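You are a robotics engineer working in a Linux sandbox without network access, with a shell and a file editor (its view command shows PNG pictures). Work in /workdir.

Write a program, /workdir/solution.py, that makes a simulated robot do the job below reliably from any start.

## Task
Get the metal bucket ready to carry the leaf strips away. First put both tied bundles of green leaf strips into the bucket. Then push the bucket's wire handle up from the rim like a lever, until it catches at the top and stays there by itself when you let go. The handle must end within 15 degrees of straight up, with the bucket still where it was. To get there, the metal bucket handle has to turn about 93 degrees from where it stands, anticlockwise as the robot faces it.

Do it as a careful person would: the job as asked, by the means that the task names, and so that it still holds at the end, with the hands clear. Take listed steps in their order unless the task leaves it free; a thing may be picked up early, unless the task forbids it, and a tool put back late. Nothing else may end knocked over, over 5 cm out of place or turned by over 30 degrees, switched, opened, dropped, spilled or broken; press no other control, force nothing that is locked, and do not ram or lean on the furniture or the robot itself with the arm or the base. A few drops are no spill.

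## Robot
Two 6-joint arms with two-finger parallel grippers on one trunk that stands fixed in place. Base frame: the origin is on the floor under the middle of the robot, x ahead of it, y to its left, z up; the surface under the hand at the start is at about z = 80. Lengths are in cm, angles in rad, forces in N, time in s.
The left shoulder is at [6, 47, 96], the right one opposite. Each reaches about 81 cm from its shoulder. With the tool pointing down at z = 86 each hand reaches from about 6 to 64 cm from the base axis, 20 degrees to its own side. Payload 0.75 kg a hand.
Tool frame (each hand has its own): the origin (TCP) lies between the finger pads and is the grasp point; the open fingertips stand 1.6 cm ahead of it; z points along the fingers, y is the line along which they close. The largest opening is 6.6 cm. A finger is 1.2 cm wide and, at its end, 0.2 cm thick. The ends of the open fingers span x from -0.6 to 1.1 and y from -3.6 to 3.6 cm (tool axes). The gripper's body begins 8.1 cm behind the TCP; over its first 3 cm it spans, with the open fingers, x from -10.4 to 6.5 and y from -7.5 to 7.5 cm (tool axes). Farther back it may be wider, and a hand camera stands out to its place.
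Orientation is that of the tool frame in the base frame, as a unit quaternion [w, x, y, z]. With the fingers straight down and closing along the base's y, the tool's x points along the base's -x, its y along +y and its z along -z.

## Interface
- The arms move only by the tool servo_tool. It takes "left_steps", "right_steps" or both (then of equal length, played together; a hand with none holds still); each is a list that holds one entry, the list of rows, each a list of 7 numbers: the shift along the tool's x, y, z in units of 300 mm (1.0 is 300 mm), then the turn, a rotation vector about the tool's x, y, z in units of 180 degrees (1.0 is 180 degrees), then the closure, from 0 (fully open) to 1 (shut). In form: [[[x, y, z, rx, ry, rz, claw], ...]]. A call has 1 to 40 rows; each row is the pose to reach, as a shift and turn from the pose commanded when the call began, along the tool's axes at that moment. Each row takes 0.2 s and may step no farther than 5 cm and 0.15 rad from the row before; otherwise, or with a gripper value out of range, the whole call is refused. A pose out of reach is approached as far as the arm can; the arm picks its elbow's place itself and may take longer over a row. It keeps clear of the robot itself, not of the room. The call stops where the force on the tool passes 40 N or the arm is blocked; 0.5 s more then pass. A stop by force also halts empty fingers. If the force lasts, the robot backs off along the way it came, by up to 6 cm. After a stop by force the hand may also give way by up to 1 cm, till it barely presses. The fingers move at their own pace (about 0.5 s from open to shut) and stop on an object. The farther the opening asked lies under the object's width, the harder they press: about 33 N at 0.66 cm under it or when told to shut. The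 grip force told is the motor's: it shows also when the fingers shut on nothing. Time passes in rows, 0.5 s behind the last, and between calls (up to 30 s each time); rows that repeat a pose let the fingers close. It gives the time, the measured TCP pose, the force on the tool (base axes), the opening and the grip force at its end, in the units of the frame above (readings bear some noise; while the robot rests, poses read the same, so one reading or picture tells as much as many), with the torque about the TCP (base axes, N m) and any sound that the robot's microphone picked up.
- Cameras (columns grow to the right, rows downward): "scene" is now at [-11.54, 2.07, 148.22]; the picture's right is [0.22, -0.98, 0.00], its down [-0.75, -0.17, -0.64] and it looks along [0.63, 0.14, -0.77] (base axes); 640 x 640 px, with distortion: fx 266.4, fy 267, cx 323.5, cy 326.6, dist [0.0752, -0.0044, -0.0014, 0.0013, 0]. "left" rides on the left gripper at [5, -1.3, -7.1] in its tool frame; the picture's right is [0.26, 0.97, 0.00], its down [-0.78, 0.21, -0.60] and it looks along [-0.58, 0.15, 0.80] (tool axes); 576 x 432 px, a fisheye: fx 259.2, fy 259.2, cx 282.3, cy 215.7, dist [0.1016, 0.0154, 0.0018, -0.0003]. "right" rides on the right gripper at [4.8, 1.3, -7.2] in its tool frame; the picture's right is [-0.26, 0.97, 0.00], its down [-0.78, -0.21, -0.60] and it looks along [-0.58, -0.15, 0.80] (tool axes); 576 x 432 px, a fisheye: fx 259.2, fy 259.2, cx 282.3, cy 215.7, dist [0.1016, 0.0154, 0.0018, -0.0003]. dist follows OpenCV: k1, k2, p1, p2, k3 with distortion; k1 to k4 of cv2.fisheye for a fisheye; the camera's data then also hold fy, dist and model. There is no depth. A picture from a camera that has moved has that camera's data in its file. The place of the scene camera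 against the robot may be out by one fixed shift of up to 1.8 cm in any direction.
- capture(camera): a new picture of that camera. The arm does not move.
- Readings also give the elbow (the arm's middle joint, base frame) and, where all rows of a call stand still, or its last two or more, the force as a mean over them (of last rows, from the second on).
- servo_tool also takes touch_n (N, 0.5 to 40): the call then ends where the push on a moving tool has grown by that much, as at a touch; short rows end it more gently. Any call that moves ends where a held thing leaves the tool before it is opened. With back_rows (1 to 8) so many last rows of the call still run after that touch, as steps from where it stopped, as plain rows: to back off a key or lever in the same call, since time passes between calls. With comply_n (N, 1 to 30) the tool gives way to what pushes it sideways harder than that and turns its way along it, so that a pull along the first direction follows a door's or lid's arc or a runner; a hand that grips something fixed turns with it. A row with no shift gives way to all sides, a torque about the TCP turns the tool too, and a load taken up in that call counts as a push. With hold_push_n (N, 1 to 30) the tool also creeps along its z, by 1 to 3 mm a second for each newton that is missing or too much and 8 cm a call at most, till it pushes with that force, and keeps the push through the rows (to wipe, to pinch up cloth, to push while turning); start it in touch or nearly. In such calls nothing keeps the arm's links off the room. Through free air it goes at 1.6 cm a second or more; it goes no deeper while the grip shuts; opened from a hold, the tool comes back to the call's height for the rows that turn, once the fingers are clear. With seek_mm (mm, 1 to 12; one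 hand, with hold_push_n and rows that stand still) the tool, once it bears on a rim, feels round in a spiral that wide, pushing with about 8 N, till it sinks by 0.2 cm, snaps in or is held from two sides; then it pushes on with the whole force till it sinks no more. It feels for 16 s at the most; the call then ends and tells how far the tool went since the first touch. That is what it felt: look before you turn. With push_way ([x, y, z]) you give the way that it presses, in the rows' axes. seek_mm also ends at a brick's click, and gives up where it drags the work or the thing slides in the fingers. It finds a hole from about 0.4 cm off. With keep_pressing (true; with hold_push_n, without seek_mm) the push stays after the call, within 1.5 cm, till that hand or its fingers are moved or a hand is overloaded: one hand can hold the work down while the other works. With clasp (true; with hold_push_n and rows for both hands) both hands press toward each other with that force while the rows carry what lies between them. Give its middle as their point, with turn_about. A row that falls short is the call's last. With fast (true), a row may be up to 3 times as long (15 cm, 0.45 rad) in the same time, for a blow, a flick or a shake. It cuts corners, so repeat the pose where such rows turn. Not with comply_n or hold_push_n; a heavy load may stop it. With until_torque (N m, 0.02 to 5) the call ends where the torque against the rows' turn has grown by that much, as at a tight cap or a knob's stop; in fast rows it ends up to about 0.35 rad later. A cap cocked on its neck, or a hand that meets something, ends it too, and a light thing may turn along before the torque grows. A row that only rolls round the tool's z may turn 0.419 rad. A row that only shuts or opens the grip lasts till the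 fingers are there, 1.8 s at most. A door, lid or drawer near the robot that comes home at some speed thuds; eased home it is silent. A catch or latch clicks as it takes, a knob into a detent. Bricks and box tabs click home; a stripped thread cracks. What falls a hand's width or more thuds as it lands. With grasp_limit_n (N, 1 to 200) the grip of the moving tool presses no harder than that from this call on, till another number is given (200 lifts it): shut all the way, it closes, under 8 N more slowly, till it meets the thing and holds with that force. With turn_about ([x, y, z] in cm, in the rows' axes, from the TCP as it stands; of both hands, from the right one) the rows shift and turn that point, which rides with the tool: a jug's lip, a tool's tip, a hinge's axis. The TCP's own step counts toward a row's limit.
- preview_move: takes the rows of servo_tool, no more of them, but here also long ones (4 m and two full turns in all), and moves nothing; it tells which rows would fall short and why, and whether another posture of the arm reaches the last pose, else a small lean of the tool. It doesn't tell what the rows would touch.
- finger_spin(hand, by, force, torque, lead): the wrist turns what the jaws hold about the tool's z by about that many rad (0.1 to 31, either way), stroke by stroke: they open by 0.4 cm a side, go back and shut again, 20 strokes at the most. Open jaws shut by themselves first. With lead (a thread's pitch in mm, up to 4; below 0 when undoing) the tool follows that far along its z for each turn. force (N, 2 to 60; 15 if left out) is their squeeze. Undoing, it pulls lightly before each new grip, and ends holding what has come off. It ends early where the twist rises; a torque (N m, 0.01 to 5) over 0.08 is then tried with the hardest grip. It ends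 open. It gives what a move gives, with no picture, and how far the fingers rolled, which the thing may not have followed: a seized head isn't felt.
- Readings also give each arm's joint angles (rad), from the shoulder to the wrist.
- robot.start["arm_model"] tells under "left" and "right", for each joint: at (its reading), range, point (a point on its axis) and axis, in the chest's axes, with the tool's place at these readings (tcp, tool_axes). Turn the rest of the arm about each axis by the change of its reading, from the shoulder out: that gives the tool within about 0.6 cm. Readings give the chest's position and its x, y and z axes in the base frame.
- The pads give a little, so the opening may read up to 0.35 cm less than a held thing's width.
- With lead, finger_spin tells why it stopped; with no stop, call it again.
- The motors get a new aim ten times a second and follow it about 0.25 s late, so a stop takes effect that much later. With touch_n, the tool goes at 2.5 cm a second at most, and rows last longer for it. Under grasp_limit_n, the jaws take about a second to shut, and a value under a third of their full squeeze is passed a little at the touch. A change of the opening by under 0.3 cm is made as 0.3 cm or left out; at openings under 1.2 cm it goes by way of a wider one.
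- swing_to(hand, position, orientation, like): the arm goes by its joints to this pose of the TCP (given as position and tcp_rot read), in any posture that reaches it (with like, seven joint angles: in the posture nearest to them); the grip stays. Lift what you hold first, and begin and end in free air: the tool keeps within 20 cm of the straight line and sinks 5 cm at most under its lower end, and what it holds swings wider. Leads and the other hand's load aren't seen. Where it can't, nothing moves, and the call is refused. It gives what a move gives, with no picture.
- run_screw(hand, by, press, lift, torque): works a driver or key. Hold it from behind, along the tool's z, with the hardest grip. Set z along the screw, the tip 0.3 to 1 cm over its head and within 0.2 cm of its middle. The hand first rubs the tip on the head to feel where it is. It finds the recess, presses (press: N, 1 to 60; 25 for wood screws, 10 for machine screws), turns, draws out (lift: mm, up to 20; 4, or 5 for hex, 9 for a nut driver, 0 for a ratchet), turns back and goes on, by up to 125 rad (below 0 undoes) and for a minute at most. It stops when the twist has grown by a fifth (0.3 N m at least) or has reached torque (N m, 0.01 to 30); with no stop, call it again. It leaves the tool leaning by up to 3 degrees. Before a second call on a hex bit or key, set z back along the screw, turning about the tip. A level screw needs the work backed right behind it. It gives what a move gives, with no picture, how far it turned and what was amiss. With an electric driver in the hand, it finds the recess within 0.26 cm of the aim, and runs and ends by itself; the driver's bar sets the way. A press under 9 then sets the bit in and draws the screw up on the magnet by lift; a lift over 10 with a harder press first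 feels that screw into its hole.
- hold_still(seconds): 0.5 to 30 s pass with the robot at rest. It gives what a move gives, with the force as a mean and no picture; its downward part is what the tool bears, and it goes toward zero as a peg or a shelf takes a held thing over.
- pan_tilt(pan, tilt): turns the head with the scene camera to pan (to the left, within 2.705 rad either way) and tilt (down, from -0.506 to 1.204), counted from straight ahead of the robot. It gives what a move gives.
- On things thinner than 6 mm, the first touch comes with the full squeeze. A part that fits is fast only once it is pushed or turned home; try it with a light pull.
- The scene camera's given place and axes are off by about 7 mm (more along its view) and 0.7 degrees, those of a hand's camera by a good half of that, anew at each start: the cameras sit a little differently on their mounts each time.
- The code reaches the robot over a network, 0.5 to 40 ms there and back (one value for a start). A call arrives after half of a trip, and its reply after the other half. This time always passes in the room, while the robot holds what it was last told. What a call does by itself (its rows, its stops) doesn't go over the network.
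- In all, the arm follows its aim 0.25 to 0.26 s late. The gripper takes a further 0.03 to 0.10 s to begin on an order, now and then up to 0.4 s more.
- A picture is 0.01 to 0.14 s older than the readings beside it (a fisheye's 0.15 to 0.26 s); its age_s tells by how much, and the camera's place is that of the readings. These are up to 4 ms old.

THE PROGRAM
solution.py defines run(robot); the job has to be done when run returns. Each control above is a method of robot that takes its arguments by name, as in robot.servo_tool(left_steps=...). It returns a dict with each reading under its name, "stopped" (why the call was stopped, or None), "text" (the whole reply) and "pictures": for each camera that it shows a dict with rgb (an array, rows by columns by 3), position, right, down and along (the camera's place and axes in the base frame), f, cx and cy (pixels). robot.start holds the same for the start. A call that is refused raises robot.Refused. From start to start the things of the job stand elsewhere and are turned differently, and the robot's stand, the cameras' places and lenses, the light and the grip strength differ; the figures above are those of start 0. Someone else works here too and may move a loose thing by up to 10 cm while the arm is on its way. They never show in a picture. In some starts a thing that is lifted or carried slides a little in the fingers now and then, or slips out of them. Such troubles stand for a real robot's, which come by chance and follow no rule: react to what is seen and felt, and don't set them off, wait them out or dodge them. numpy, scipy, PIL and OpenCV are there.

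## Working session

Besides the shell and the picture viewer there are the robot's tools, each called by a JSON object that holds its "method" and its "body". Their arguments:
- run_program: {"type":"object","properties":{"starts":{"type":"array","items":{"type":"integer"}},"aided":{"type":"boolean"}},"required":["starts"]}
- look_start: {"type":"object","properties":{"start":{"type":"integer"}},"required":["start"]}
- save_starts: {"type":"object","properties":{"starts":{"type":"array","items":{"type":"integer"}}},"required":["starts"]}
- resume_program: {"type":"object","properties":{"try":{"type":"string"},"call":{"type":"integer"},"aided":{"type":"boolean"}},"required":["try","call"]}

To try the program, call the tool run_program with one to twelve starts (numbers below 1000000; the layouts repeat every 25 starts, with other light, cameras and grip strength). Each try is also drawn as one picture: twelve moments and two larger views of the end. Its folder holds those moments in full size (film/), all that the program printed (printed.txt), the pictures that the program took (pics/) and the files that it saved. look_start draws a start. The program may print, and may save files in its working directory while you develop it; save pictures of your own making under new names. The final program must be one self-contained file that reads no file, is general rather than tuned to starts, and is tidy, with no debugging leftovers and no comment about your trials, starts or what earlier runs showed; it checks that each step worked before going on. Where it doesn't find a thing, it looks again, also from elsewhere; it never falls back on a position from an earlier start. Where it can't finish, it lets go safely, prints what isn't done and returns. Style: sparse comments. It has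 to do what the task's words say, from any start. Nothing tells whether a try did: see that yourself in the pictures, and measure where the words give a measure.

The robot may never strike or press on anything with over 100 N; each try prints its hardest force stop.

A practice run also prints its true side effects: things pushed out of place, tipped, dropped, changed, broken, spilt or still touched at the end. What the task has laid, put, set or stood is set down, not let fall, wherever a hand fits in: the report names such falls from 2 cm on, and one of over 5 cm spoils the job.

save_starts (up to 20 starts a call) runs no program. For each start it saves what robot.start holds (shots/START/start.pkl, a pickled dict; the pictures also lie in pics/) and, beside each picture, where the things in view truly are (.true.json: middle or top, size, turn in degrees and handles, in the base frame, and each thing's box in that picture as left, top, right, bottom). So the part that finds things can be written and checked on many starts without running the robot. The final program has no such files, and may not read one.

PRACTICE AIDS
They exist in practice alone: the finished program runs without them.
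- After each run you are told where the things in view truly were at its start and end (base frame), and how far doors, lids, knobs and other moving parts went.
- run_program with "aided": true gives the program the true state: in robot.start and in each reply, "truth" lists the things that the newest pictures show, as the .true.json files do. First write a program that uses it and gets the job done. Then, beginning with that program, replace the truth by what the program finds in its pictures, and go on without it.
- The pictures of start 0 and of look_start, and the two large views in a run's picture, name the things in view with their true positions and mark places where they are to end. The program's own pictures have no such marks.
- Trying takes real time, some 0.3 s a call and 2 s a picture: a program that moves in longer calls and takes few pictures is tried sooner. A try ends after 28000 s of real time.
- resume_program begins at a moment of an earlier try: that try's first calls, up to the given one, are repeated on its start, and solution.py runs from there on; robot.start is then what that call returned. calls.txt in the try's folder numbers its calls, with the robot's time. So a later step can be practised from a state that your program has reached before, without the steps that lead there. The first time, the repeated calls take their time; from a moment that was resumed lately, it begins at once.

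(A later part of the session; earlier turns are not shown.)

```bash
cd /workdir && cat build.sh && wc -l src/*.py && cat src/e_task.py
```

```text
#!/bin/bash
cd /workdir
if [ "$1" = final ]; then cat src/a_geo.py src/b_vision.py src/c_find.py src/d_arm.py src/e_task.py | grep -v '# DEV$' > solution.py
else cat src/a_geo.py src/b_vision.py src/c_find.py src/d_arm.py src/e_task.py src/z_dev.py > solution.py; fi
python -m py_compile solution.py; wc -l solution.py
  185 src/a_geo.py
  176 src/b_vision.py
  106 src/b_vision_old.py
  115 src/c_find.py
  275 src/d_arm.py
  483 src/e_task.py
    5 src/h_only.py
   76 src/x_exp.py
   36 src/y_exp.py
   33 src/z_dev.py
 1490 total


# ---------------------------------------------------------------- the bundles

Plan = collections.namedtuple("Plan", "end hold lean shift", defaults=[None])


def load_of(hold):
    return placed(held_pose(hold), BUNDLE_SHAPE)


def leaned(hold, slope, sunk):
    """The holds that a sloping bundle swings to as the hand sinks with its foot on the ground."""
    length = BUNDLE[0] / 2 + hold[0] * np.sign(slope)
    flatter = np.sign(slope) * np.arcsin((abs(np.sin(slope)) - sunk / length).clip(0, 1))
    return hold + np.outer((flatter - slope) * (sunk > 0), UP)


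class Loader:
    """Puts the bundles into the bucket.

    The hand does not fit down to the bucket's floor, so it holds a bundle aslant by one end
    and sets the other end down.
    """

    def __init__(self, arm):
        self.arm, self.room = arm, arm.room
        self.laid = self.slipped_in = self.misses = 0
        self.hold = None
        self.sighted = self.end_holds = self.hold_costs = self.gap_needed = None

    def outward(self, spot):
        return bearing(spot - self.arm.offset - SHOULDER[self.arm.side])

    def hover(self, spot, out, height, pitch, roll=0.0):
        """Go over a spot, as near to this pose as the arm can."""
        arm, azimuth = self.arm, self.outward(spot)
        back, rise, swing = grid(range(0, 14, 2), [-2, 0, 2, 4], np.arange(0, 35, 5) * DEG)
        p = spot + np.outer(out - back, heading(azimuth)) + np.outer(RIM_Z + height + rise, UP)
        q = arm.solve(p, tool_axes(azimuth, pitch + swing, roll))
        cost = crowding(arm.clearance(q) - 3) + 0.1 * (back + abs(rise)) + 2 * swing + 3 * stretch(q)
        arm.travel(q[(cost + 1e3 * (joint_room(q) < 0.08)).argmin()])

    def sight_bucket(self):
        """Set the hand right against the bucket, and work out which holds fit into it."""
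        for out, height in ((-7, 11), (-12, 12), (-3, 14)):
            self.hover(self.room.centre, out, height, 20 * DEG)
            if self.arm.align(lip_outline):
                break
        else:
            raise Trouble("the hand camera does not find the bucket's rim")
        holds = np.stack(grid([END_GRASP, END_GRASP + 0.3], GRASP_RISE, np.arange(20, 41, 5) * DEG), -1)
        gaps = np.array([self.way_in(hold)[1] for hold in holds])
        costs = 3 / gaps.clip(0.1)
        costs += 1.5 * (holds[:, 0] - END_GRASP) - costs.min()
        self.end_holds, self.hold_costs = holds[costs < 1.5], costs[costs < 1.5]
        self.gap_needed = min(1.3, 0.6 * max(gaps))
        self.sighted = self.room.centre
        note("holds", gaps, costs)  # DEV

    def way_in(self, hold):
        """Postures that set the held bundle's foot on the floor and lean it over, and their cost."""
        arm, room, azimuth = self.arm, self.room, self.outward(self.room.centre)
        out, pitch = grid(np.r_[-10:-2, -2:6.1:0.5], np.r_[5:60:2.5, 60:80:5] * DEG)
        # Rolled one way and then the other, the hand sets the two feet apart.
        axes = tool_axes(azimuth, pitch, ROLL * (-1) ** self.laid)
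        hang = (axes[:, 2] @ load_of(hold).T).min(1)
        level = room.centre + np.outer(out, heading(azimuth)) - np.outer(hang, UP)
        slope = hold[2] + np.arctan2(-axes[:, 2, 0], -axes[:, 2, 2])
        changes = 0.02 * ((out[:, None] - out) ** 2 + ((pitch[:, None] - pitch) / (5 * DEG)) ** 2)
        total, layers, ends = np.zeros(len(out)), [], []
        for foot in np.r_[ENTRY, FLOOR_Z - np.r_[0, 1:9:0.5]]:
            hand, sunk = (level + foot * UP, axes), max(FLOOR_Z - foot, 0)
            q, load = arm.solve(*hand), placed(hand, load_of(leaned(hold, slope, sunk)))
            within = norm((load - room.centre)[..., :2]).max(1) < np.interp(foot, [FLOOR_Z, RIM_Z], [FOOT_R + 1, RIM_R])
            gap, usable = np.zeros(len(q)), (joint_room(q) > 0) & (within | (foot > RIM_Z + 2))
            gap[usable] = np.minimum(room.bucket_gap(arm.whole(q[usable], NOTHING, RELEASE_OPENING)),
                                     room.bucket_gap(load[usable]) + 0.7 * (sunk > 0))
            options = total[:, None] + changes * (1 + 3 * (sunk > 0))
            total = options.min(0) + 3 / gap.clip(0.05) ** 2 + 0.5 * (0.25 - joint_room(q)).clip(0) + 2 * stretch(q)
            # A bundle that stands on end would jam rather than lean.
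            total += 10 * (slope - 60 * DEG).clip(0) * (foot == FLOOR_Z)
            drop = load[..., 2].mean(1) - FLOOR_Z - BUNDLE[2] / 2
            layers.append((q, gap, 0.5 * drop + 4 * (drop - 4.3).clip(0, 0.8), options.argmin(0)))
            ends.append(total + 8 * layers[-1][2] + 1e5 * (sunk < PRESS))
            layers[-1] += (drop, room.bucket_gap(load))  # DEV
        last, state = np.unravel_index(np.argmin(ends), np.shape(ends))
        self.info = np.r_[out[state], pitch[state] / DEG, layers[last][4][state], layers[last][5][state], last]  # DEV
        layers = [layer[:4] for layer in layers]  # DEV
        steps = []
        for q, gap, harm, previous in layers[last::-1]:
            steps.append((q[state], gap[state], harm[state]))
            state = previous[state]
        path, gaps, harms = zip(*steps[::-1])
        self.info = np.r_[min(gaps), self.info]  # DEV
        return np.array(path), 3 / max(min(gaps), 0.1) + harms[-1]

    def grasp_costs(self, bundles, holds, leans, opening=FULL_OPEN):
        p, axes = grasp_pose(bundles, holds, leans)
        q = np.array([self.arm.solve(p + rise * UP, axes) for rise in (0, HOVER / 2, HOVER)])
        room = joint_room(q).min(0)
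        gap, usable = np.zeros(len(p)), room > 0.02
        if usable.any():
            body = self.arm.body(q[:, usable])
            fingers = self.room.gap(placed(self.arm.pose_at(q[:, usable]), finger_shape(opening)))
            gap[usable] = np.min([self.room.gap(body), 1.4 * fingers,
                                  body[..., 2].min(-1) - BENCH_Z + 0.5], (0, 1))
        return 2 * crowding(gap) + 12 * (1.3 - gap).clip(0) + 2 * (0.15 - room).clip(0) + 20 * leans ** 2

    def grasps(self, bundle):
        """Plans to grip a bundle, and their costs. Holds that do not fit the bucket need a regrip."""
        others = np.stack(grid(np.linspace(-1, 1, 5) * END_GRASP, GRASP_RISE,
                               np.arange(-30, 31, 15) * DEG), -1)
        holds = np.vstack([self.end_holds, others])
        extra = np.r_[self.hold_costs, 2.5 + 0.1 * abs(others[:, 0] - 1) + abs(others[:, 2] - 15 * DEG)]
        ends, which, leans = grid([0, np.pi], range(len(holds)), LEANS)
        costs = self.grasp_costs(bundle + np.outer(ends, UP), holds[which], leans) + extra[which]
        return list(map(Plan, ends, holds[which], leans)), costs

    def plans(self, bundle):
        """The grasps and, for a bundle that is hemmed in, the drags that free it."""
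        plans, costs = self.grasps(bundle)
        hemmed_in = costs.min() > 4
        ends, tilts, leans = grid([0, np.pi], np.arange(-15, 31, 15) * DEG, LEANS)
        holds = np.stack(np.broadcast_arrays(0, BUNDLE[2] / 2 + TIP - 0.3, tilts), -1)
        for way in np.arange(0, 360, 45) * DEG:
            shift, cost = DRAG * heading(way), np.full(len(holds), np.inf)
            after, pressed = bundle + shift, bundle - TRAIL * shift + np.outer(ends, UP)
            if hemmed_in and after[0] > self.room.centre[0] - 5:
                cost = (sum(self.grasp_costs(b, holds, leans, 0.0) for b in (pressed, pressed + shift))
                        + 1.5 + np.sin(way - bundle[2]) ** 2 + abs(tilts - 10 * DEG) + self.grasps(after)[1].min()
                        + crowding(self.room.gap(placed(lying_pose(after), BUNDLE_SHAPE))))
            plans += [Plan(*press, shift) for press in zip(ends, holds, leans)]
            costs = np.r_[costs, cost]
        return plans, costs

    def measure(self, view, bundle, spread):
        """The bundle's place from close by, or None if it does not lie about there."""
        tcp = self.arm.pose()[0]

        def pose_of(x):
            middle, axes = lying_pose(x[..., :3])
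            hand_error = tcp + x[..., 5:6] * UP, from_vec(x[..., 3:6] * [1, 1, 0])
            return joined(hand_error, (middle - tcp, axes * (LEAFY + x[..., None, 6:] * [0, 1, 0])))

        x, share = view.fit(bundle_outline, pose_of, np.r_[bundle, 0, 0, 0, 0],
                            [spread, spread, 5 * DEG, DEG, DEG, 0.3, 0.06], 20, 5)
        note("measure", x[:2], x[2:5] / DEG, x[5:], share, view=view)  # DEV
        return x[:3] if share > 0.63 else None

    def pick(self, bundle):
        """Take a bundle up, planning anew where things lie otherwise when seen from close by."""
        arm, room = self.arm, self.room
        room.bundles = others = [b for b in room.bundles if b is not bundle]
        for attempt in range(8):
            plans, costs = self.plans(bundle)
            choice = costs.argmin()
            end, hold, lean, shift = plans[choice]
            note("grasp", costs[choice], bundle[:2], (bundle[2] + end) / DEG, hold[0], hold[2] / DEG, lean / DEG, 0 if shift is None else shift)  # DEV
            if costs[choice] > 50:
                raise Trouble("a bundle lies where the hand cannot take it")
            p, axes = grasp_pose(bundle + end * UP, hold, lean)
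            arm.claw, room.bundles = 0.0, others + [bundle]
            arm.travel(arm.solve(p + HOVER * UP, axes))
            view, room.bundles = arm.look(), others
            room.trays = refine_trays(view, room.trays)
            seen = self.measure(view, bundle, 1.2)
            LOG[-1]["trays"] = room.trays  # DEV
            if seen is None:
                bundle = self.find_again(bundle)
                continue
            moved, bundle = (abs(seen - bundle) > [2, 2, 10 * DEG]).any(), seen
            costs = self.plans(bundle)[1]
            if moved or costs[choice] > min(costs.min() + 3 * (1 + attempt), 50):
                continue
            if shift is not None:
                self.drag(bundle + end * UP, hold, lean, shift)
            elif self.close_on(bundle + end * UP, hold, lean):
                return
            bundle = self.find_again(bundle)
        raise Trouble("a bundle could not be gripped")

    def find_again(self, bundle):
        near = norm(CELLS - bundle[:2]) < 14
        for other in self.room.bundles:
            near &= norm(CELLS - other[:2]) > 3.5
        found = self.room.bundles_in(self.arm.look(), near)
        if not found:
            raise Trouble("a bundle was not where it had been")
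        return found[0]

    def drag(self, bundle, hold, lean, shift):
        """Draw a bundle aside, the shut fingertips pressing behind its middle lest it roll over."""
        arm = self.arm
        p, axes = grasp_pose(bundle - TRAIL * shift, hold, lean)
        arm.grip(1.0)
        try:
            arm.slide(p + UP, axes, pace=1.5, within=0.4)
            for low in p - np.outer(np.linspace(0.4, 2.0, 5), UP):
                arm.follow(arm.solve(low, axes), learn=False)
                if arm.pose()[0][2] > low[2] + 0.6:
                    arm.follow(arm.solve(low + shift, axes), pace=0.7, learn=False, start=arm.solve(low, axes))
                    break
            note("shove", view=arm.look())  # DEV
        finally:
            arm.slide(arm.pose()[0] + HOVER * UP, axes, pace=1.5)
        arm.grip(0.0)

    def close_on(self, bundle, hold, lean):
        """Go down, grip if the bundle is still between the fingers, and come up again."""
        arm = self.arm
        p, axes = grasp_pose(bundle, hold, lean)
        try:
            for rise, slack in ((3.5, 1.5), (0.0, 1.0)):
                arm.slide(p + rise * UP, axes, pace=1.5, within=0.4 + 0.05 * rise)
                seen = self.measure(arm.look(), bundle, 0.6)
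                if seen is None or norm(grasp_pose(seen, hold, lean)[0] - p) > slack:
                    return False
                bundle = seen
                p, axes = grasp_pose(bundle, hold, lean)
            if arm.presses(11) and arm.pose()[0][2] > p[2] + 0.2:
                arm.slide(arm.pose()[0] + 0.3 * UP, axes)
            middle, frame = lying_pose(bundle)
            self.hold = np.r_[((arm.pose()[0] - middle) @ frame)[::2], hold[2]]
            arm.grip(1.0)
            if not arm.holds():
                arm.grip(0.0)
        finally:
            arm.slide(arm.pose()[0] * [1, 1, 0] + (p[2] + HOVER) * UP, axes, pace=1.5)
        return arm.holds()

    def check_hold(self):
        """See how the bundle sits in the fingers now."""
        arm = self.arm
        tcp = arm.pose()[0]
        over_bucket = norm((tcp - self.room.centre)[:2]) < RIM_R
        if not arm.holds():
            self.slipped_in += over_bucket
            raise Trouble("a bundle slipped out of the fingers")
        view = arm.look()
        before = self.hold  # DEV
        self.hold = find_hold(view, arm.pose(), self.hold, self.laid and over_bucket and tcp[2] < RIM_Z + 8)
        note("hold", before / [1, 1, DEG], self.hold / [1, 1, DEG], self.arm.opening(), view=view)  # DEV
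        LOG[-1]["hold"] = (self.arm.pose(), before)  # DEV

    def set_down(self):
        """Lay the held bundle on a free part of the bench, where it can be taken by its end."""
        arm, load = self.arm, load_of(self.hold)
        along, _, tilt = self.hold
        if tilt > np.pi / 2:
            along, tilt = -along, tilt - np.pi
        flat = np.array([along, GRASP_RISE, np.clip(tilt, -35 * DEG, 35 * DEG)])
        x, y, yaw = grid([-4, -1, 2], range(24, 57, 4), np.arange(0, 360, 20) * DEG)
        spots = self.room.centre + np.c_[x, y, yaw]
        retake = [self.grasp_costs(spots + end * UP, self.end_holds[self.hold_costs.argmin()], 0.0)
                  for end in (0, np.pi)]
        cost = (self.grasp_costs(spots, flat, 0.0) + 2 * np.min(retake, 0)
                + crowding(self.room.gap(placed(lying_pose(spots), BUNDLE_SHAPE)) - 2)
                + 0.3 * norm(arm.solve(*grasp_pose(spots, flat)) - arm.posture()))
        p, axes = grasp_pose(spots[cost.argmin()], flat)
        note("set down", cost.min(), spots[cost.argmin()] / [1, 1, DEG])  # DEV
        touch = p + (BENCH_Z - placed((p, axes), load)[:, 2].min()) * UP
        arm.travel(arm.solve(touch + HOVER * UP, axes), load)
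        try:
            arm.slide(touch + 1.5 * UP, axes, pace=1.5)
            self.lay(arm.solve(p + UP, axes), arm.solve(p, axes), FULL_OPEN)
        finally:
            arm.slide(touch + HOVER * UP, axes)

    def lay(self, near, deep, opening):
        """Open halfway down from one posture to the other, so that the ground bears the bundle."""
        arm = self.arm
        arm.follow(near, pace=1.0, learn=False)
        near_z, deep_z = arm.pose_at(np.array([near, deep]))[0][:, 2]
        note("touch", arm.pose()[0] - arm.pose_at(near)[0], view=arm.look())  # DEV
        if arm.pose()[0][2] - near_z > 1.0:
            deep = near + (deep - near) * 0.5 / (near_z - deep_z)
        arm.follow(deep, pace=0.4, learn=False, last_claw=1 - opening / FULL_OPEN, start=near)

    def carry(self, path, legs, pace):
        """Follow a path, watching that the bundle as it is held still clears the bucket."""
        for leg in np.array_split(np.arange(len(path)), legs):
            ahead = placed(self.arm.pose_at(path[leg[0]:]), load_of(self.hold))
            if self.room.bucket_gap(ahead).min() < 0.5:
                raise Trouble("a bundle shifted in the fingers")
            self.arm.follow(path[leg], pace)
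            self.check_hold()

    def deliver(self):
        """Bring the held bundle into the bucket; leave off where the way has to be planned anew."""
        arm, room = self.arm, self.room
        self.check_hold()
        path, gap = self.way_in(self.hold)
        note("way in", gap, self.info)  # DEV
        if gap < self.gap_needed:
            self.gap_needed *= 0.85
            self.set_down()
            return
        planned, centre = load_of(self.hold), room.centre
        legs = 1 + int(norm(arm.pose_at(path[0])[0] - arm.pose()[0]) / 20)
        self.carry(arm.route(path[0], planned), legs, 2.4)
        room.look()
        if norm(load_of(self.hold) - planned).max() > 3 or norm(room.centre - centre) > 0.5:
            return
        try:
            self.carry(path[1:-1], 3, 1.6)
            hand = arm.pose_at(path[-2:])
            high, low = placed(hand, load_of(self.hold))[..., 2].min(1) - FLOOR_Z
            if low + PRESS > 0.5 + gap:
                raise Trouble("a bundle shifted in the fingers")
            # The flatter the bundle hangs, the less sure is the height of its foot.
            depth = PRESS + 1.7 * norm((hand[1][1] @ held_pose(self.hold)[1])[:2, 0])
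            near, deep = (path[-2] + (path[-1] - path[-2]) * (high - z) / (high - low) for z in (0.4, -depth))
            self.lay(near, deep, RELEASE_OPENING)
        finally:
            self.laid += arm.opening() > 4.8
            above = np.flatnonzero(arm.pose_at(path)[0][:, 2] > arm.pose()[0][2])
            # The stretched arm sags as it rises, so its shoulder is held a little higher.
            arm.follow(path[max(above, default=0)::-1] - [0, 1.2 * DEG, 0, 0, 0, 0], pace=2.0)

    def count_inside(self):
        """Look down into the bucket. Bundles laid one on the other show as one."""
        self.arm.claw = 0.0
        self.hover(self.room.centre, 1, 8, 30 * DEG, -160 * DEG)
        view = self.arm.look()
        green, _, _, shown = from_above(view, FLOOR_Z + BUNDLE[2])
        spots = CELLS[(green * shown > 0.45) & (norm(CELLS - self.room.centre[:2]) < FOOT_R + 2)]
        note("inside", len(spots) * CELL ** 2, cv2.minAreaRect(spots.astype(np.float32))[1] if len(spots) else 0, shown[norm(CELLS - self.room.centre[:2]) < FOOT_R].mean(), view=view)  # DEV
        if len(spots) * CELL ** 2 < BUNDLE[1] * BUNDLE[2]:
            return 0
        width = min(cv2.minAreaRect(spots.astype(np.float32))[1])
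        return max(self.laid, 1 + (width > 2 * BUNDLE[1]))

    def search(self):
        """Look over the bench with the hand's camera."""
        arm, room = self.arm, self.room
        for x, y in ((10, 18), (-6, 24), (-6, 45)):
            self.hover(room.centre + [x, y, 0], 0, 8, 0.0)
            room.bundles = room.bundles_in(arm.look())
            if room.bundles:
                return True
        return False

    def step(self):
        """Take the job one bundle further; tell whether both are in the bucket."""
        arm, room = self.arm, self.room
        if not arm.holds():
            arm.park()
            room.survey()
            note("bundles", *[b / [1, 1, DEG] for b in room.bundles])  # DEV
            if self.sighted is None or norm(room.centre - self.sighted) > 1.5:
                self.sight_bucket()
            if self.laid >= 2 or not room.bundles:
                self.laid = self.count_inside()
                if self.laid >= 2:
                    return True
            if not room.bundles and not self.search():
                if self.laid and self.slipped_in:
                    return True
                raise Trouble("a bundle cannot be found")
            farthest_first = sorted(room.bundles, key=lambda b: -norm(b[:2] - room.centre[:2]))
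            self.misses += 1
            self.pick(farthest_first[(self.misses - 1) % len(farthest_first)])
            self.misses = 0
        self.deliver()
        return False

    def let_go(self):
        if self.arm.holds():
            self.set_down()
        self.arm.park()
        return True


# ---------------------------------------------------------------- the handle

def push_handle(arm, bite, goal):
    """Bring the shut fingertips under the handle's crown and push it round to the goal angle."""
    room, start, side = arm.room, abs(arm.room.handle), np.sign(arm.room.handle)
    short_of_crown = 10 * DEG
    out = heading(-side * (np.pi / 2 + short_of_crown))

    def tip_at(r, z, pitch=68 * DEG):
        axes = tool_axes(bearing(-out), pitch, np.pi)
        return room.centre + r * out + z * UP - axes @ [FINGER_TOP, 0, TIP], axes

    def under(angle, depth):
        axes = tool_axes(bearing(-out), np.interp(angle / DEG, [0, 50], [55, 72]) * DEG, np.pi)
        wire = room.centre + HINGE_Z * UP + turn(0, side * angle) @ handle_arc(-short_of_crown)
        return wire - axes @ [FINGER_TOP + WIRE + FINGER_SLOPE * depth, 0, TIP - depth], axes

    def outline(eye):
        return np.vstack([lip_outline(eye), wire_outline(eye, room.handle)])

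    arm.claw = 1.0
    for r, z in ((RIM_R + 6, RIM_Z + 3), (RIM_R + 8, RIM_Z + 6)):
        arm.travel(arm.solve(*tip_at(r, z, 80 * DEG)))
        if arm.align(outline):
            break
    else:
        raise Trouble("the hand camera does not find the bucket's rim")
    try:
        if start > 80 * DEG:
            # The wire stands out from the rim by less than a centimetre.
            r, low = RIM_R + 0.15 - bite, HINGE_Z - 3.5
            arm.slide(*tip_at(HANDLE_R + 2.5, low))
            for z in (low, HINGE_Z - 1.5, RIM_Z - 1.8, RIM_Z + 0.5):
                arm.slide(*tip_at(r, z), pace=0.8, within=[1.0, 0.12, 0.4])
            arm.slide(*tip_at(r - 0.5, RIM_Z + 1.6), pace=0.6, within=[1.0, 0.3, 0.3])
            note("tip", view=arm.look())  # DEV
            start, depth = 70 * DEG, 0.8
        else:
            start, depth = start + 10 * DEG, 2.0
            p, axes = under(start, depth)
            arm.travel(arm.solve(p - 5 * axes[:, 2], axes))
            arm.slide(p, axes, pace=1.0)
        # Fingers that slide on under the wire while it is still low would drag the bucket along.
        angles, depths = np.linspace(start, goal, 11), depth + (2.0 - depth) * np.linspace(0, 1, 11) ** 1.5
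        poses = list(map(under, angles, depths))
        arm.follow([arm.solve(*pose) for pose in poses[:4]], pace=0.8)  # DEV
        arm.follow([arm.solve(*pose) for pose in poses[4:7]], pace=0.8)  # DEV
        poses = poses[7:]  # DEV
        arm.follow([arm.solve(*pose) for pose in poses[:-1]], pace=0.8)
        arm.slide(*poses[-1], pace=0.4, within=[1.0, 0.3, 0.3])
        note("top", view=arm.look())  # DEV
    finally:
        p, axes = arm.pose()
        arm.slide(p + 2 * out - 2 * axes[:, 2], axes, pace=1.0)
        arm.slide(p + 4 * out - 8 * axes[:, 2], axes)
    room.handle = 0.0


class Lifter:
    """Pushes the handle up, and again if it does not stay."""

    def __init__(self, room, arms):
        self.room, self.arms, self.pushes = room, arms, 0

    def angle(self):
        for arm in self.arms.values():
            arm.park()
        for head in (None, (0.2, 0.7), (-0.2, 0.7)):
            view = self.room.look(head)
            angle = find_handle(view, self.room.centre)
            note("handle", view.info)  # DEV
            if angle is not None:
                return angle
        raise Trouble("the handle is not in sight")

    def stands(self):
        return abs(self.angle()) < 14 * DEG

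    def step(self):
        angle = self.room.handle = self.angle()
        if abs(angle) < 9 * DEG:
            return True
        retries = min(self.pushes, 3)
        self.pushes += 1
        push_handle(self.arms["right" if angle > 0 else "left"], 0.25 * retries, (2 - 2 * retries) * DEG)
        return False


def persist(step, tries):
    for _ in range(tries):
        try:
            if step():
                return True
        except Trouble as trouble:
            print("Setback:", trouble)
    return False


def run(robot):
    room = Room(robot)
    arms = {side: Arm(robot, room, side) for side in SHOULDER}
    loader, lifter = Loader(arms["left"]), Lifter(room, arms)
    if not persist(loader.step, 18):
        persist(loader.let_go, 3)
        print("Not done: the bundles are not both in the bucket, and the handle has not been raised.")
    elif persist(lifter.step, 6) or persist(lifter.stands, 2):
        print("Done: both bundles are in the bucket and its handle stands upright.")
    else:
        print("Not done: both bundles are in the bucket, but its handle does not stand upright.")
```

```bash
cd /workdir && cat src/d_arm.py src/z_dev.py
```

```text
# ---------------------------------------------------------------- the room and the arms

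class Trouble(Exception):
    pass


def crowding(gap):
    return np.exp(2 - gap) + 1e3 * (gap < 0.5)


class Room:
    """What the scene camera shows of the bench."""

    def __init__(self, robot):
        self.robot = robot
        self.wood = View(robot.start["pictures"]["scene"]).wood
        self.centre = self.trays = None
        self.bundles, self.handle = [], HANDLE_REST

    def look(self, first_head=None):
        """A new picture, set level with the bench by the bucket that it shows."""
        for head in (first_head, None, (0.0, 0.8), (0.4, 0.8), (-0.4, 0.8)):
            if head:
                self.robot.pan_tilt(pan=head[0], tilt=head[1])
            view = View(self.robot.capture(camera="scene")["pictures"]["scene"], self.wood)
            place = find_bucket(view)
            if place is not None:
                self.centre = place * [1, 1, 0]
                view.eye -= place[2] * UP
                note("scene", place, view.info)  # DEV
                return view
        raise Trouble("the bucket is not in sight")

    def survey(self):
        view = self.look()
        self.bundles = self.bundles_in(view)
        self.trays = find_trays(view, self.centre)

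    def hide_bucket(self, view):
        if (self.centre + RIM_Z * UP - view.eye) @ view.axes[:, 2] > RIM_R:
            view.cover(self.centre + np.vstack([ring(FOOT_R, BENCH_Z), ring(RIM_R, RIM_Z)]))

    def bundles_in(self, view, allowed=True):
        self.hide_bucket(view)
        return find_bundles(view, allowed & (norm(CELLS - SHOULDER["left"][:2]) < 68))

    def bucket_gap(self, points):
        r = norm((points - self.centre)[..., :2]) - FOOT_R
        z = points[..., 2] - BENCH_Z
        dr, dz = RIM_R - 0.4 - FOOT_R, RIM_Z - 0.4 - BENCH_Z
        t = np.clip((r * dr + z * dz) / (dr * dr + dz * dz), 0, 1)
        return np.hypot(r - t * dr, z - t * dz).min(-1) - 0.4

    def gap(self, points):
        """How near these points come to anything but the bare bench."""
        x, z = points[..., 0], points[..., 2]
        cells = (points[..., :2].clip(CELLS[0, 0], CELLS[-1, -1]) - CELLS[0, 0]) / CELL
        away = sample(self.trays, cells[..., ::-1])
        local = (points - self.centre - HINGE_Z * UP) @ turn(0, self.handle)
        blocks = [(away, z - TRAY_Z - 0.3), (away + TRAY_FLARE, z - PLANT_Z), (x - DECK_X, z - DECK_Z),
                  (abs(norm(local[..., ::2]) - HANDLE_R), abs(local[..., 1]), -local[..., 2])]
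        blocks += [(norm(points[..., :2] - s[:2]) - MOUNT_R, z - MOUNT_Z) for s in SHOULDER.values()]
        for middle, axes in map(lying_pose, self.bundles):
            blocks.append(np.moveaxis(abs((points - middle) @ axes) - BUNDLE / 2, -1, 0))
        gaps = [np.sqrt(sum(d.clip(0) ** 2 for d in block).min(-1)) for block in blocks]
        return np.min(gaps + [self.bucket_gap(points)], 0)


class Arm:
    """One arm. Its hand truly lies offset and skew from where it is read; pictures tell how."""

    def __init__(self, robot, room, side):
        self.robot, self.room, self.side = robot, room, side
        self.reading = robot.start
        self.aim = self.read_pose()
        self.home = self.posture()
        self.claw = 0.0
        self.offset, self.skew, self.mount = np.zeros(3), np.eye(3), np.zeros(3)
        self.way = np.zeros(6, int)
        self.lead = np.array([[0, -1.4, 0, 0, 0, 0], [0, 0.2, 0.4, 0, 0, 0]]) * DEG
        self.wood = View(robot.start["pictures"][side]).wood
        self.find_fingers(View(robot.start["pictures"][side]))

    def read_pose(self):
        quaternion = np.roll(self.reading[self.side + "_tcp_rot"], -1)
        return np.array(self.reading[self.side + "_position"]), Rotation.from_quat(quaternion).as_matrix()

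    def pose(self):
        p, axes = self.read_pose()
        return p + self.offset, axes @ self.skew

    def posture(self):
        return joints(self.side, *self.read_pose())

    def solve(self, p, axes):
        return joints(self.side, p - self.offset, axes @ self.skew.T)

    def pose_at(self, q):
        p, axes = links(self.side, q)["tool"]
        return p + self.offset, axes @ self.skew

    def opening(self):
        return self.reading[self.side + "_width"]

    def holds(self):
        return self.claw == 1 and 1.5 < self.opening() < 4.8

    def presses(self, newtons=16):
        return self.reading[self.side + "_force"][2] > newtons

    def body(self, q):
        frames = links(self.side, joints(self.side, self.pose_at(q)[0] - self.offset, self.pose_at(q)[1]))
        return self.offset + np.concatenate([placed(frames[k], s) for k, s in LINK_SHAPES.items()], -2)

    def whole(self, q, load=NOTHING, opening=FULL_OPEN):
        front = placed(self.pose_at(q), np.vstack([finger_shape(opening), load]))
        return np.concatenate([self.body(q), front], -2)

    def clearance(self, q, load=NOTHING):
        points = self.whole(q, load)
        gap = np.minimum(self.room.gap(points), points[..., 2].min(-1) - BENCH_Z)
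        if len(load):
            dangling = self.pose_at(q)[0][..., None, :] - np.outer(range(0, 15, 2), UP)
            gap = np.minimum(gap, self.room.bucket_gap(dangling))
        return np.where(joint_room(q) > -0.05, gap, 0)

    def find_fingers(self, view):
        """Learn from the fingers' outline how the camera sits on its mount."""
        p, axes = self.read_pose()
        outline = finger_outline(self.opening())
        shift, share = view.fit(lambda eye: outline, lambda x: (p - x @ axes.T, axes),
                                np.zeros(3), 0.45, 10)
        note(self.side, "mount", shift, share)  # DEV
        if share > 0.6:
            self.mount = shift

    def look(self):
        view = View(self.robot.capture(camera=self.side)["pictures"][self.side], self.wood)
        p, axes = self.read_pose()
        view.eye, view.axes = joined(self.pose(), ((view.eye - p) @ axes + self.mount, axes.T @ view.axes))
        fingers = placed(self.pose(), finger_shape(self.opening()))
        view.cover(fingers[0::2])
        view.cover(fingers[1::2])
        return view

    def align(self, outline_from):
        """Correct the hand's pose by where its camera sees the bucket."""
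        view, tcp = self.look(), self.pose()[0]

        def pose_of(x):
            back = from_vec(-x[..., 3:])
            return tcp + dot(back, (self.room.centre - tcp - x[..., :3])[..., None, :]), back

        x, share = view.fit(outline_from, pose_of, np.zeros(6), [1.3, 1.3, 0.8] + [2.5 * DEG] * 3, 24)
        note(self.side, "align", x[:3], x[3:] / DEG, share, view=view)  # DEV
        if share < 0.5:
            return False
        axes = self.read_pose()[1]
        self.offset = self.offset + x[:3]
        self.skew = axes.T @ from_vec(x[3:]) @ axes @ self.skew
        return True

    def play(self, positions, axes, last_claw=None, **options):
        claws = np.full(len(positions), self.claw)
        if last_claw is not None:
            claws[(len(claws) + 1) // 2:] = last_claw
        for first in range(0, len(positions), 40):
            p, m, claw = (a[first:first + 40] for a in (positions, axes, claws))
            rows = np.c_[(p - self.aim[0]) @ self.aim[1] / 30, to_vec(self.aim[1].T @ m) / np.pi, claw]
            try:
                self.reading = self.robot.servo_tool(**{self.side + "_steps": [rows.tolist()]}, **options)
            except self.robot.Refused as refusal:
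                raise Trouble(refusal)
            if self.reading["stopped"] or norm(self.read_pose()[0] - p[-1]) > 8:
                self.aim = self.read_pose()
                raise Trouble(self.reading["stopped"] or "a pose was not reached")
            self.aim, self.claw = (p[-1], m[-1]), claw[-1]

    def grip(self, claw):
        self.claw = claw
        self.play(np.array([self.aim[0]] * 2), np.array([self.aim[1]] * 2), grasp_limit_n=GRIP_FORCE)

    def led(self, rows):
        """Poses to ask for, leading each joint by what it has been trailing the way it goes."""
        aim, aims = joints(self.side, *self.aim), []
        for before, row in zip(rows, rows[1:]):
            self.way = np.where(abs(row - before) > 5e-4, row > before, self.way)
            goal = row + self.lead[self.way, range(6)]
            p, axes = links(self.side, np.array([aim, goal]))["tool"]
            parts = int(max(norm(p[1] - p[0]) / 4.5, norm(to_vec(axes[0].T @ axes[1])) / 0.135)) + 1
            aims.extend(np.linspace(aim, goal, parts + 1)[1:])
            aim = goal
        return links(self.side, np.array(aims))["tool"]

    def follow(self, postures, pace=2.4, learn=True, last_claw=None, start=None):
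        """Go through these postures by about pace cm a row."""
        path = np.vstack([self.posture() if start is None else start, postures])
        fine = np.vstack([path[:1]] + [np.linspace(a, b, 21)[1:] for a, b in zip(path, path[1:])])
        p, axes = links(self.side, fine)["tool"]
        turns = norm(to_vec(np.swapaxes(axes[:-1], 1, 2) @ axes[1:]))
        efforts = [norm(np.diff(p, axis=0)) / pace, turns / 0.1, abs(np.diff(fine, axis=0)).max(1) / 0.15]
        done = np.r_[0, np.cumsum(np.max(efforts, 0) + 1e-9)]
        speeds = np.r_[0, 0.5, np.ones(int(done[-1])), 0.6, 0.3]
        times = np.cumsum(speeds) / speeds.sum() * done[-1]
        try:
            self.play(*self.led(np.stack([np.interp(times, done, joint) for joint in fine.T], -1)), last_claw)
        except Trouble:
            # The stretched arm's friction can read as a push, so it goes on while it gains ground.
            reached = norm(p[:-1] - self.read_pose()[0]).argmin()
            if stretch(self.posture()) == 0 or norm(p[reached] - p[0]) < 0.4:
                raise
            return self.follow(path[reached // 20 + 1:], min(pace, 1.2), learn, last_claw)
        trace(self, path[-1])  # DEV
        if learn and not self.presses():
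            self.lead[self.way, range(6)] += 0.8 * (path[-1] - self.posture()).clip(-DEG, DEG)
            self.lead = self.lead.clip(-3.5 * DEG, 3.5 * DEG)

    def slide(self, p, axes, pace=2.4, within=None):
        """Go straight to a pose, then close in on it till the readings are within that much."""
        start, shares = self.pose(), np.linspace(0, 1, 6)[1:, None]
        self.follow(self.solve(start[0] + shares * (p - start[0]),
                               from_vec(shares * to_vec(axes @ start[1].T)) @ start[1]), pace)
        for _ in range(3 if within else 0):
            if (abs(self.pose()[0] - p) < within).all() or self.presses():
                break
            self.follow(self.solve(p, axes))

    def place(self, q, point):
        return placed(self.pose_at(q), point[None])[..., 0, :]

    def bend(self, q, point, wanted):
        """Postures near q that bring a point of the tool to the wanted places."""
        for _ in range(4):
            now = self.place(q, point)
            slopes = (self.place(q[..., None, :] + 0.01 * np.eye(6), point) - now[..., None, :]) / 0.01
            pull = np.linalg.solve(np.swapaxes(slopes, -1, -2) @ slopes + 60 * np.eye(3),
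                                   (wanted - now)[..., None])
            q = (q + (slopes @ pull)[..., 0]).clip(JOINT_LOW, JOINT_HIGH)
        return q

    def route(self, goal, load=NOTHING):
        """Postures up to the goal, in an arc that keeps a load over the bench."""
        start, middle = self.posture(), load.sum(0) / max(len(load), 1)
        ends = self.place(np.array([start, goal]), middle)
        t = np.linspace(0, 1, 26)[:, None]
        bulges = 6.75 * t * (1 - t) * np.c_[1 - t, t]
        rng = np.random.default_rng(0)
        for count, spread in ((1, 0.0), (120, 0.7), (400, 1.2)):
            noise = spread * rng.uniform(0.3, 1.3, (count, 1, 1)) * rng.normal(size=(count, 2, 9))
            paths = self.bend(np.linspace(start, goal, 26) + bulges @ noise[..., 3:] * 0.2 * (1 + abs(goal - start)),
                              middle, np.linspace(*ends, 26) + bulges @ (noise[..., :3] + spread * UP) * [4, 8, 7])
            paths[:, 0], paths[:, -1] = start, goal
            gaps = np.array([self.clearance(q, load) for q in np.swapaxes(paths, 0, 1)]).T
            places = self.place(paths, middle)
            needed = np.minimum(gaps[0, 0] + 0.15 * norm(places - ends[0]),
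                                gaps[0, -1] + 0.15 * norm(places - ends[1])).clip(0, 4.5) - 0.5
            lack = (needed - gaps).clip(0).max(1)
            stray = (abs(places[..., 0] - ends[:, 0].mean()) - np.ptp(ends[:, 0]) / 2).max(1)
            best = (norm(np.diff(paths, axis=1)).sum(1) + 0.15 * stray + 5 * lack).argmin()
            if lack[best] < 0.2:
                break
        note(self.side, "travel", count, "lack", lack[best], "gap", gaps[best].min())  # DEV
        if lack[best] > 2 or gaps[0, -1] < 0.3:
            raise Trouble("there is no clear way for the arm")
        return paths[best, 1:]

    def travel(self, goal, load=NOTHING):
        self.follow(self.route(goal, load))

    def park(self):
        if norm(self.posture() - self.home) > 0.2:
            self.claw = 0.0
            self.travel(self.home)


import pickle
LOG, LINES = [], []
np.set_printoptions(precision=2, suppress=True, linewidth=200)
def fmt(a):
    return a if isinstance(a, str) else str(np.round(np.array(a, float), 2).tolist()).replace(' ', '')
def truth():
    T = next((o['truth'] for o in LOG[::-1] if 'truth' in o), [])
    return ' '.join('%s%s' % ({'bundle': 'b', 'bucket': 'K', 'handle': 'H'}[t['name'][-6:]], fmt(t['now'] if 'now' in t else t['centre'] + [t['yaw'], t['tilt'], t['foot_top_z'][0]])) for t in T if t['name'][-6:] in ('bundle', 'bucket', 'handle'))
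def note(*a, view=None):
    LINES.append('%d ' % (len(LOG) - 1) + ' '.join(map(fmt, a)) + ('  T: ' + truth() if view is not None else ''))
    if view is not None and LOG: LOG[-1]['view'] = (a[0] if a[0] not in SHOULDER else a[1], view.eye, view.axes, view.wood, getattr(view, 'debug', None), view.shown > .5)
def trace(arm, q):
    LINES.append('  . %d t%s %s goal %s err %s q %s lead %s F %s' % (len(LOG) - 1, arm.reading.get('time'), arm.side[0], fmt(arm.pose_at(q)[0].round(1)), fmt(arm.pose()[0] - arm.pose_at(q)[0]), fmt(((arm.posture() - q) / DEG).round(1)), fmt((arm.lead[:, 1] / DEG).round(1)), fmt(arm.reading[arm.side + '_force'])))
class Spy:
    def __init__(s, r): s.r = r; s.start = r.start; s.Refused = r.Refused; LOG.append(dict(r.start))
    def __getattr__(s, n):
        def f(**k):
            o = getattr(s.r, n)(**k); LOG.append(dict(o))
            if n == 'servo_tool':
                extra = [l for l in o['text'].split('\n') if l and not l.startswith(('left_', 'right_', 'chest', 'head', 'time')) and 'allow' not in l and 'stops so far' not in l]
                if extra: note('!!', *extra)
            return o
        return f
_run = run
def run(robot):
    global print
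    import builtins
    print = lambda *a: (builtins.print(*a), note('PRINT', *map(str, a)))
    try: _run(Spy(robot))
    finally:
        open('trace.txt', 'w').write('\n'.join(LINES) + '\n'); pickle.dump(LOG, open('log.pkl', 'wb'))
```

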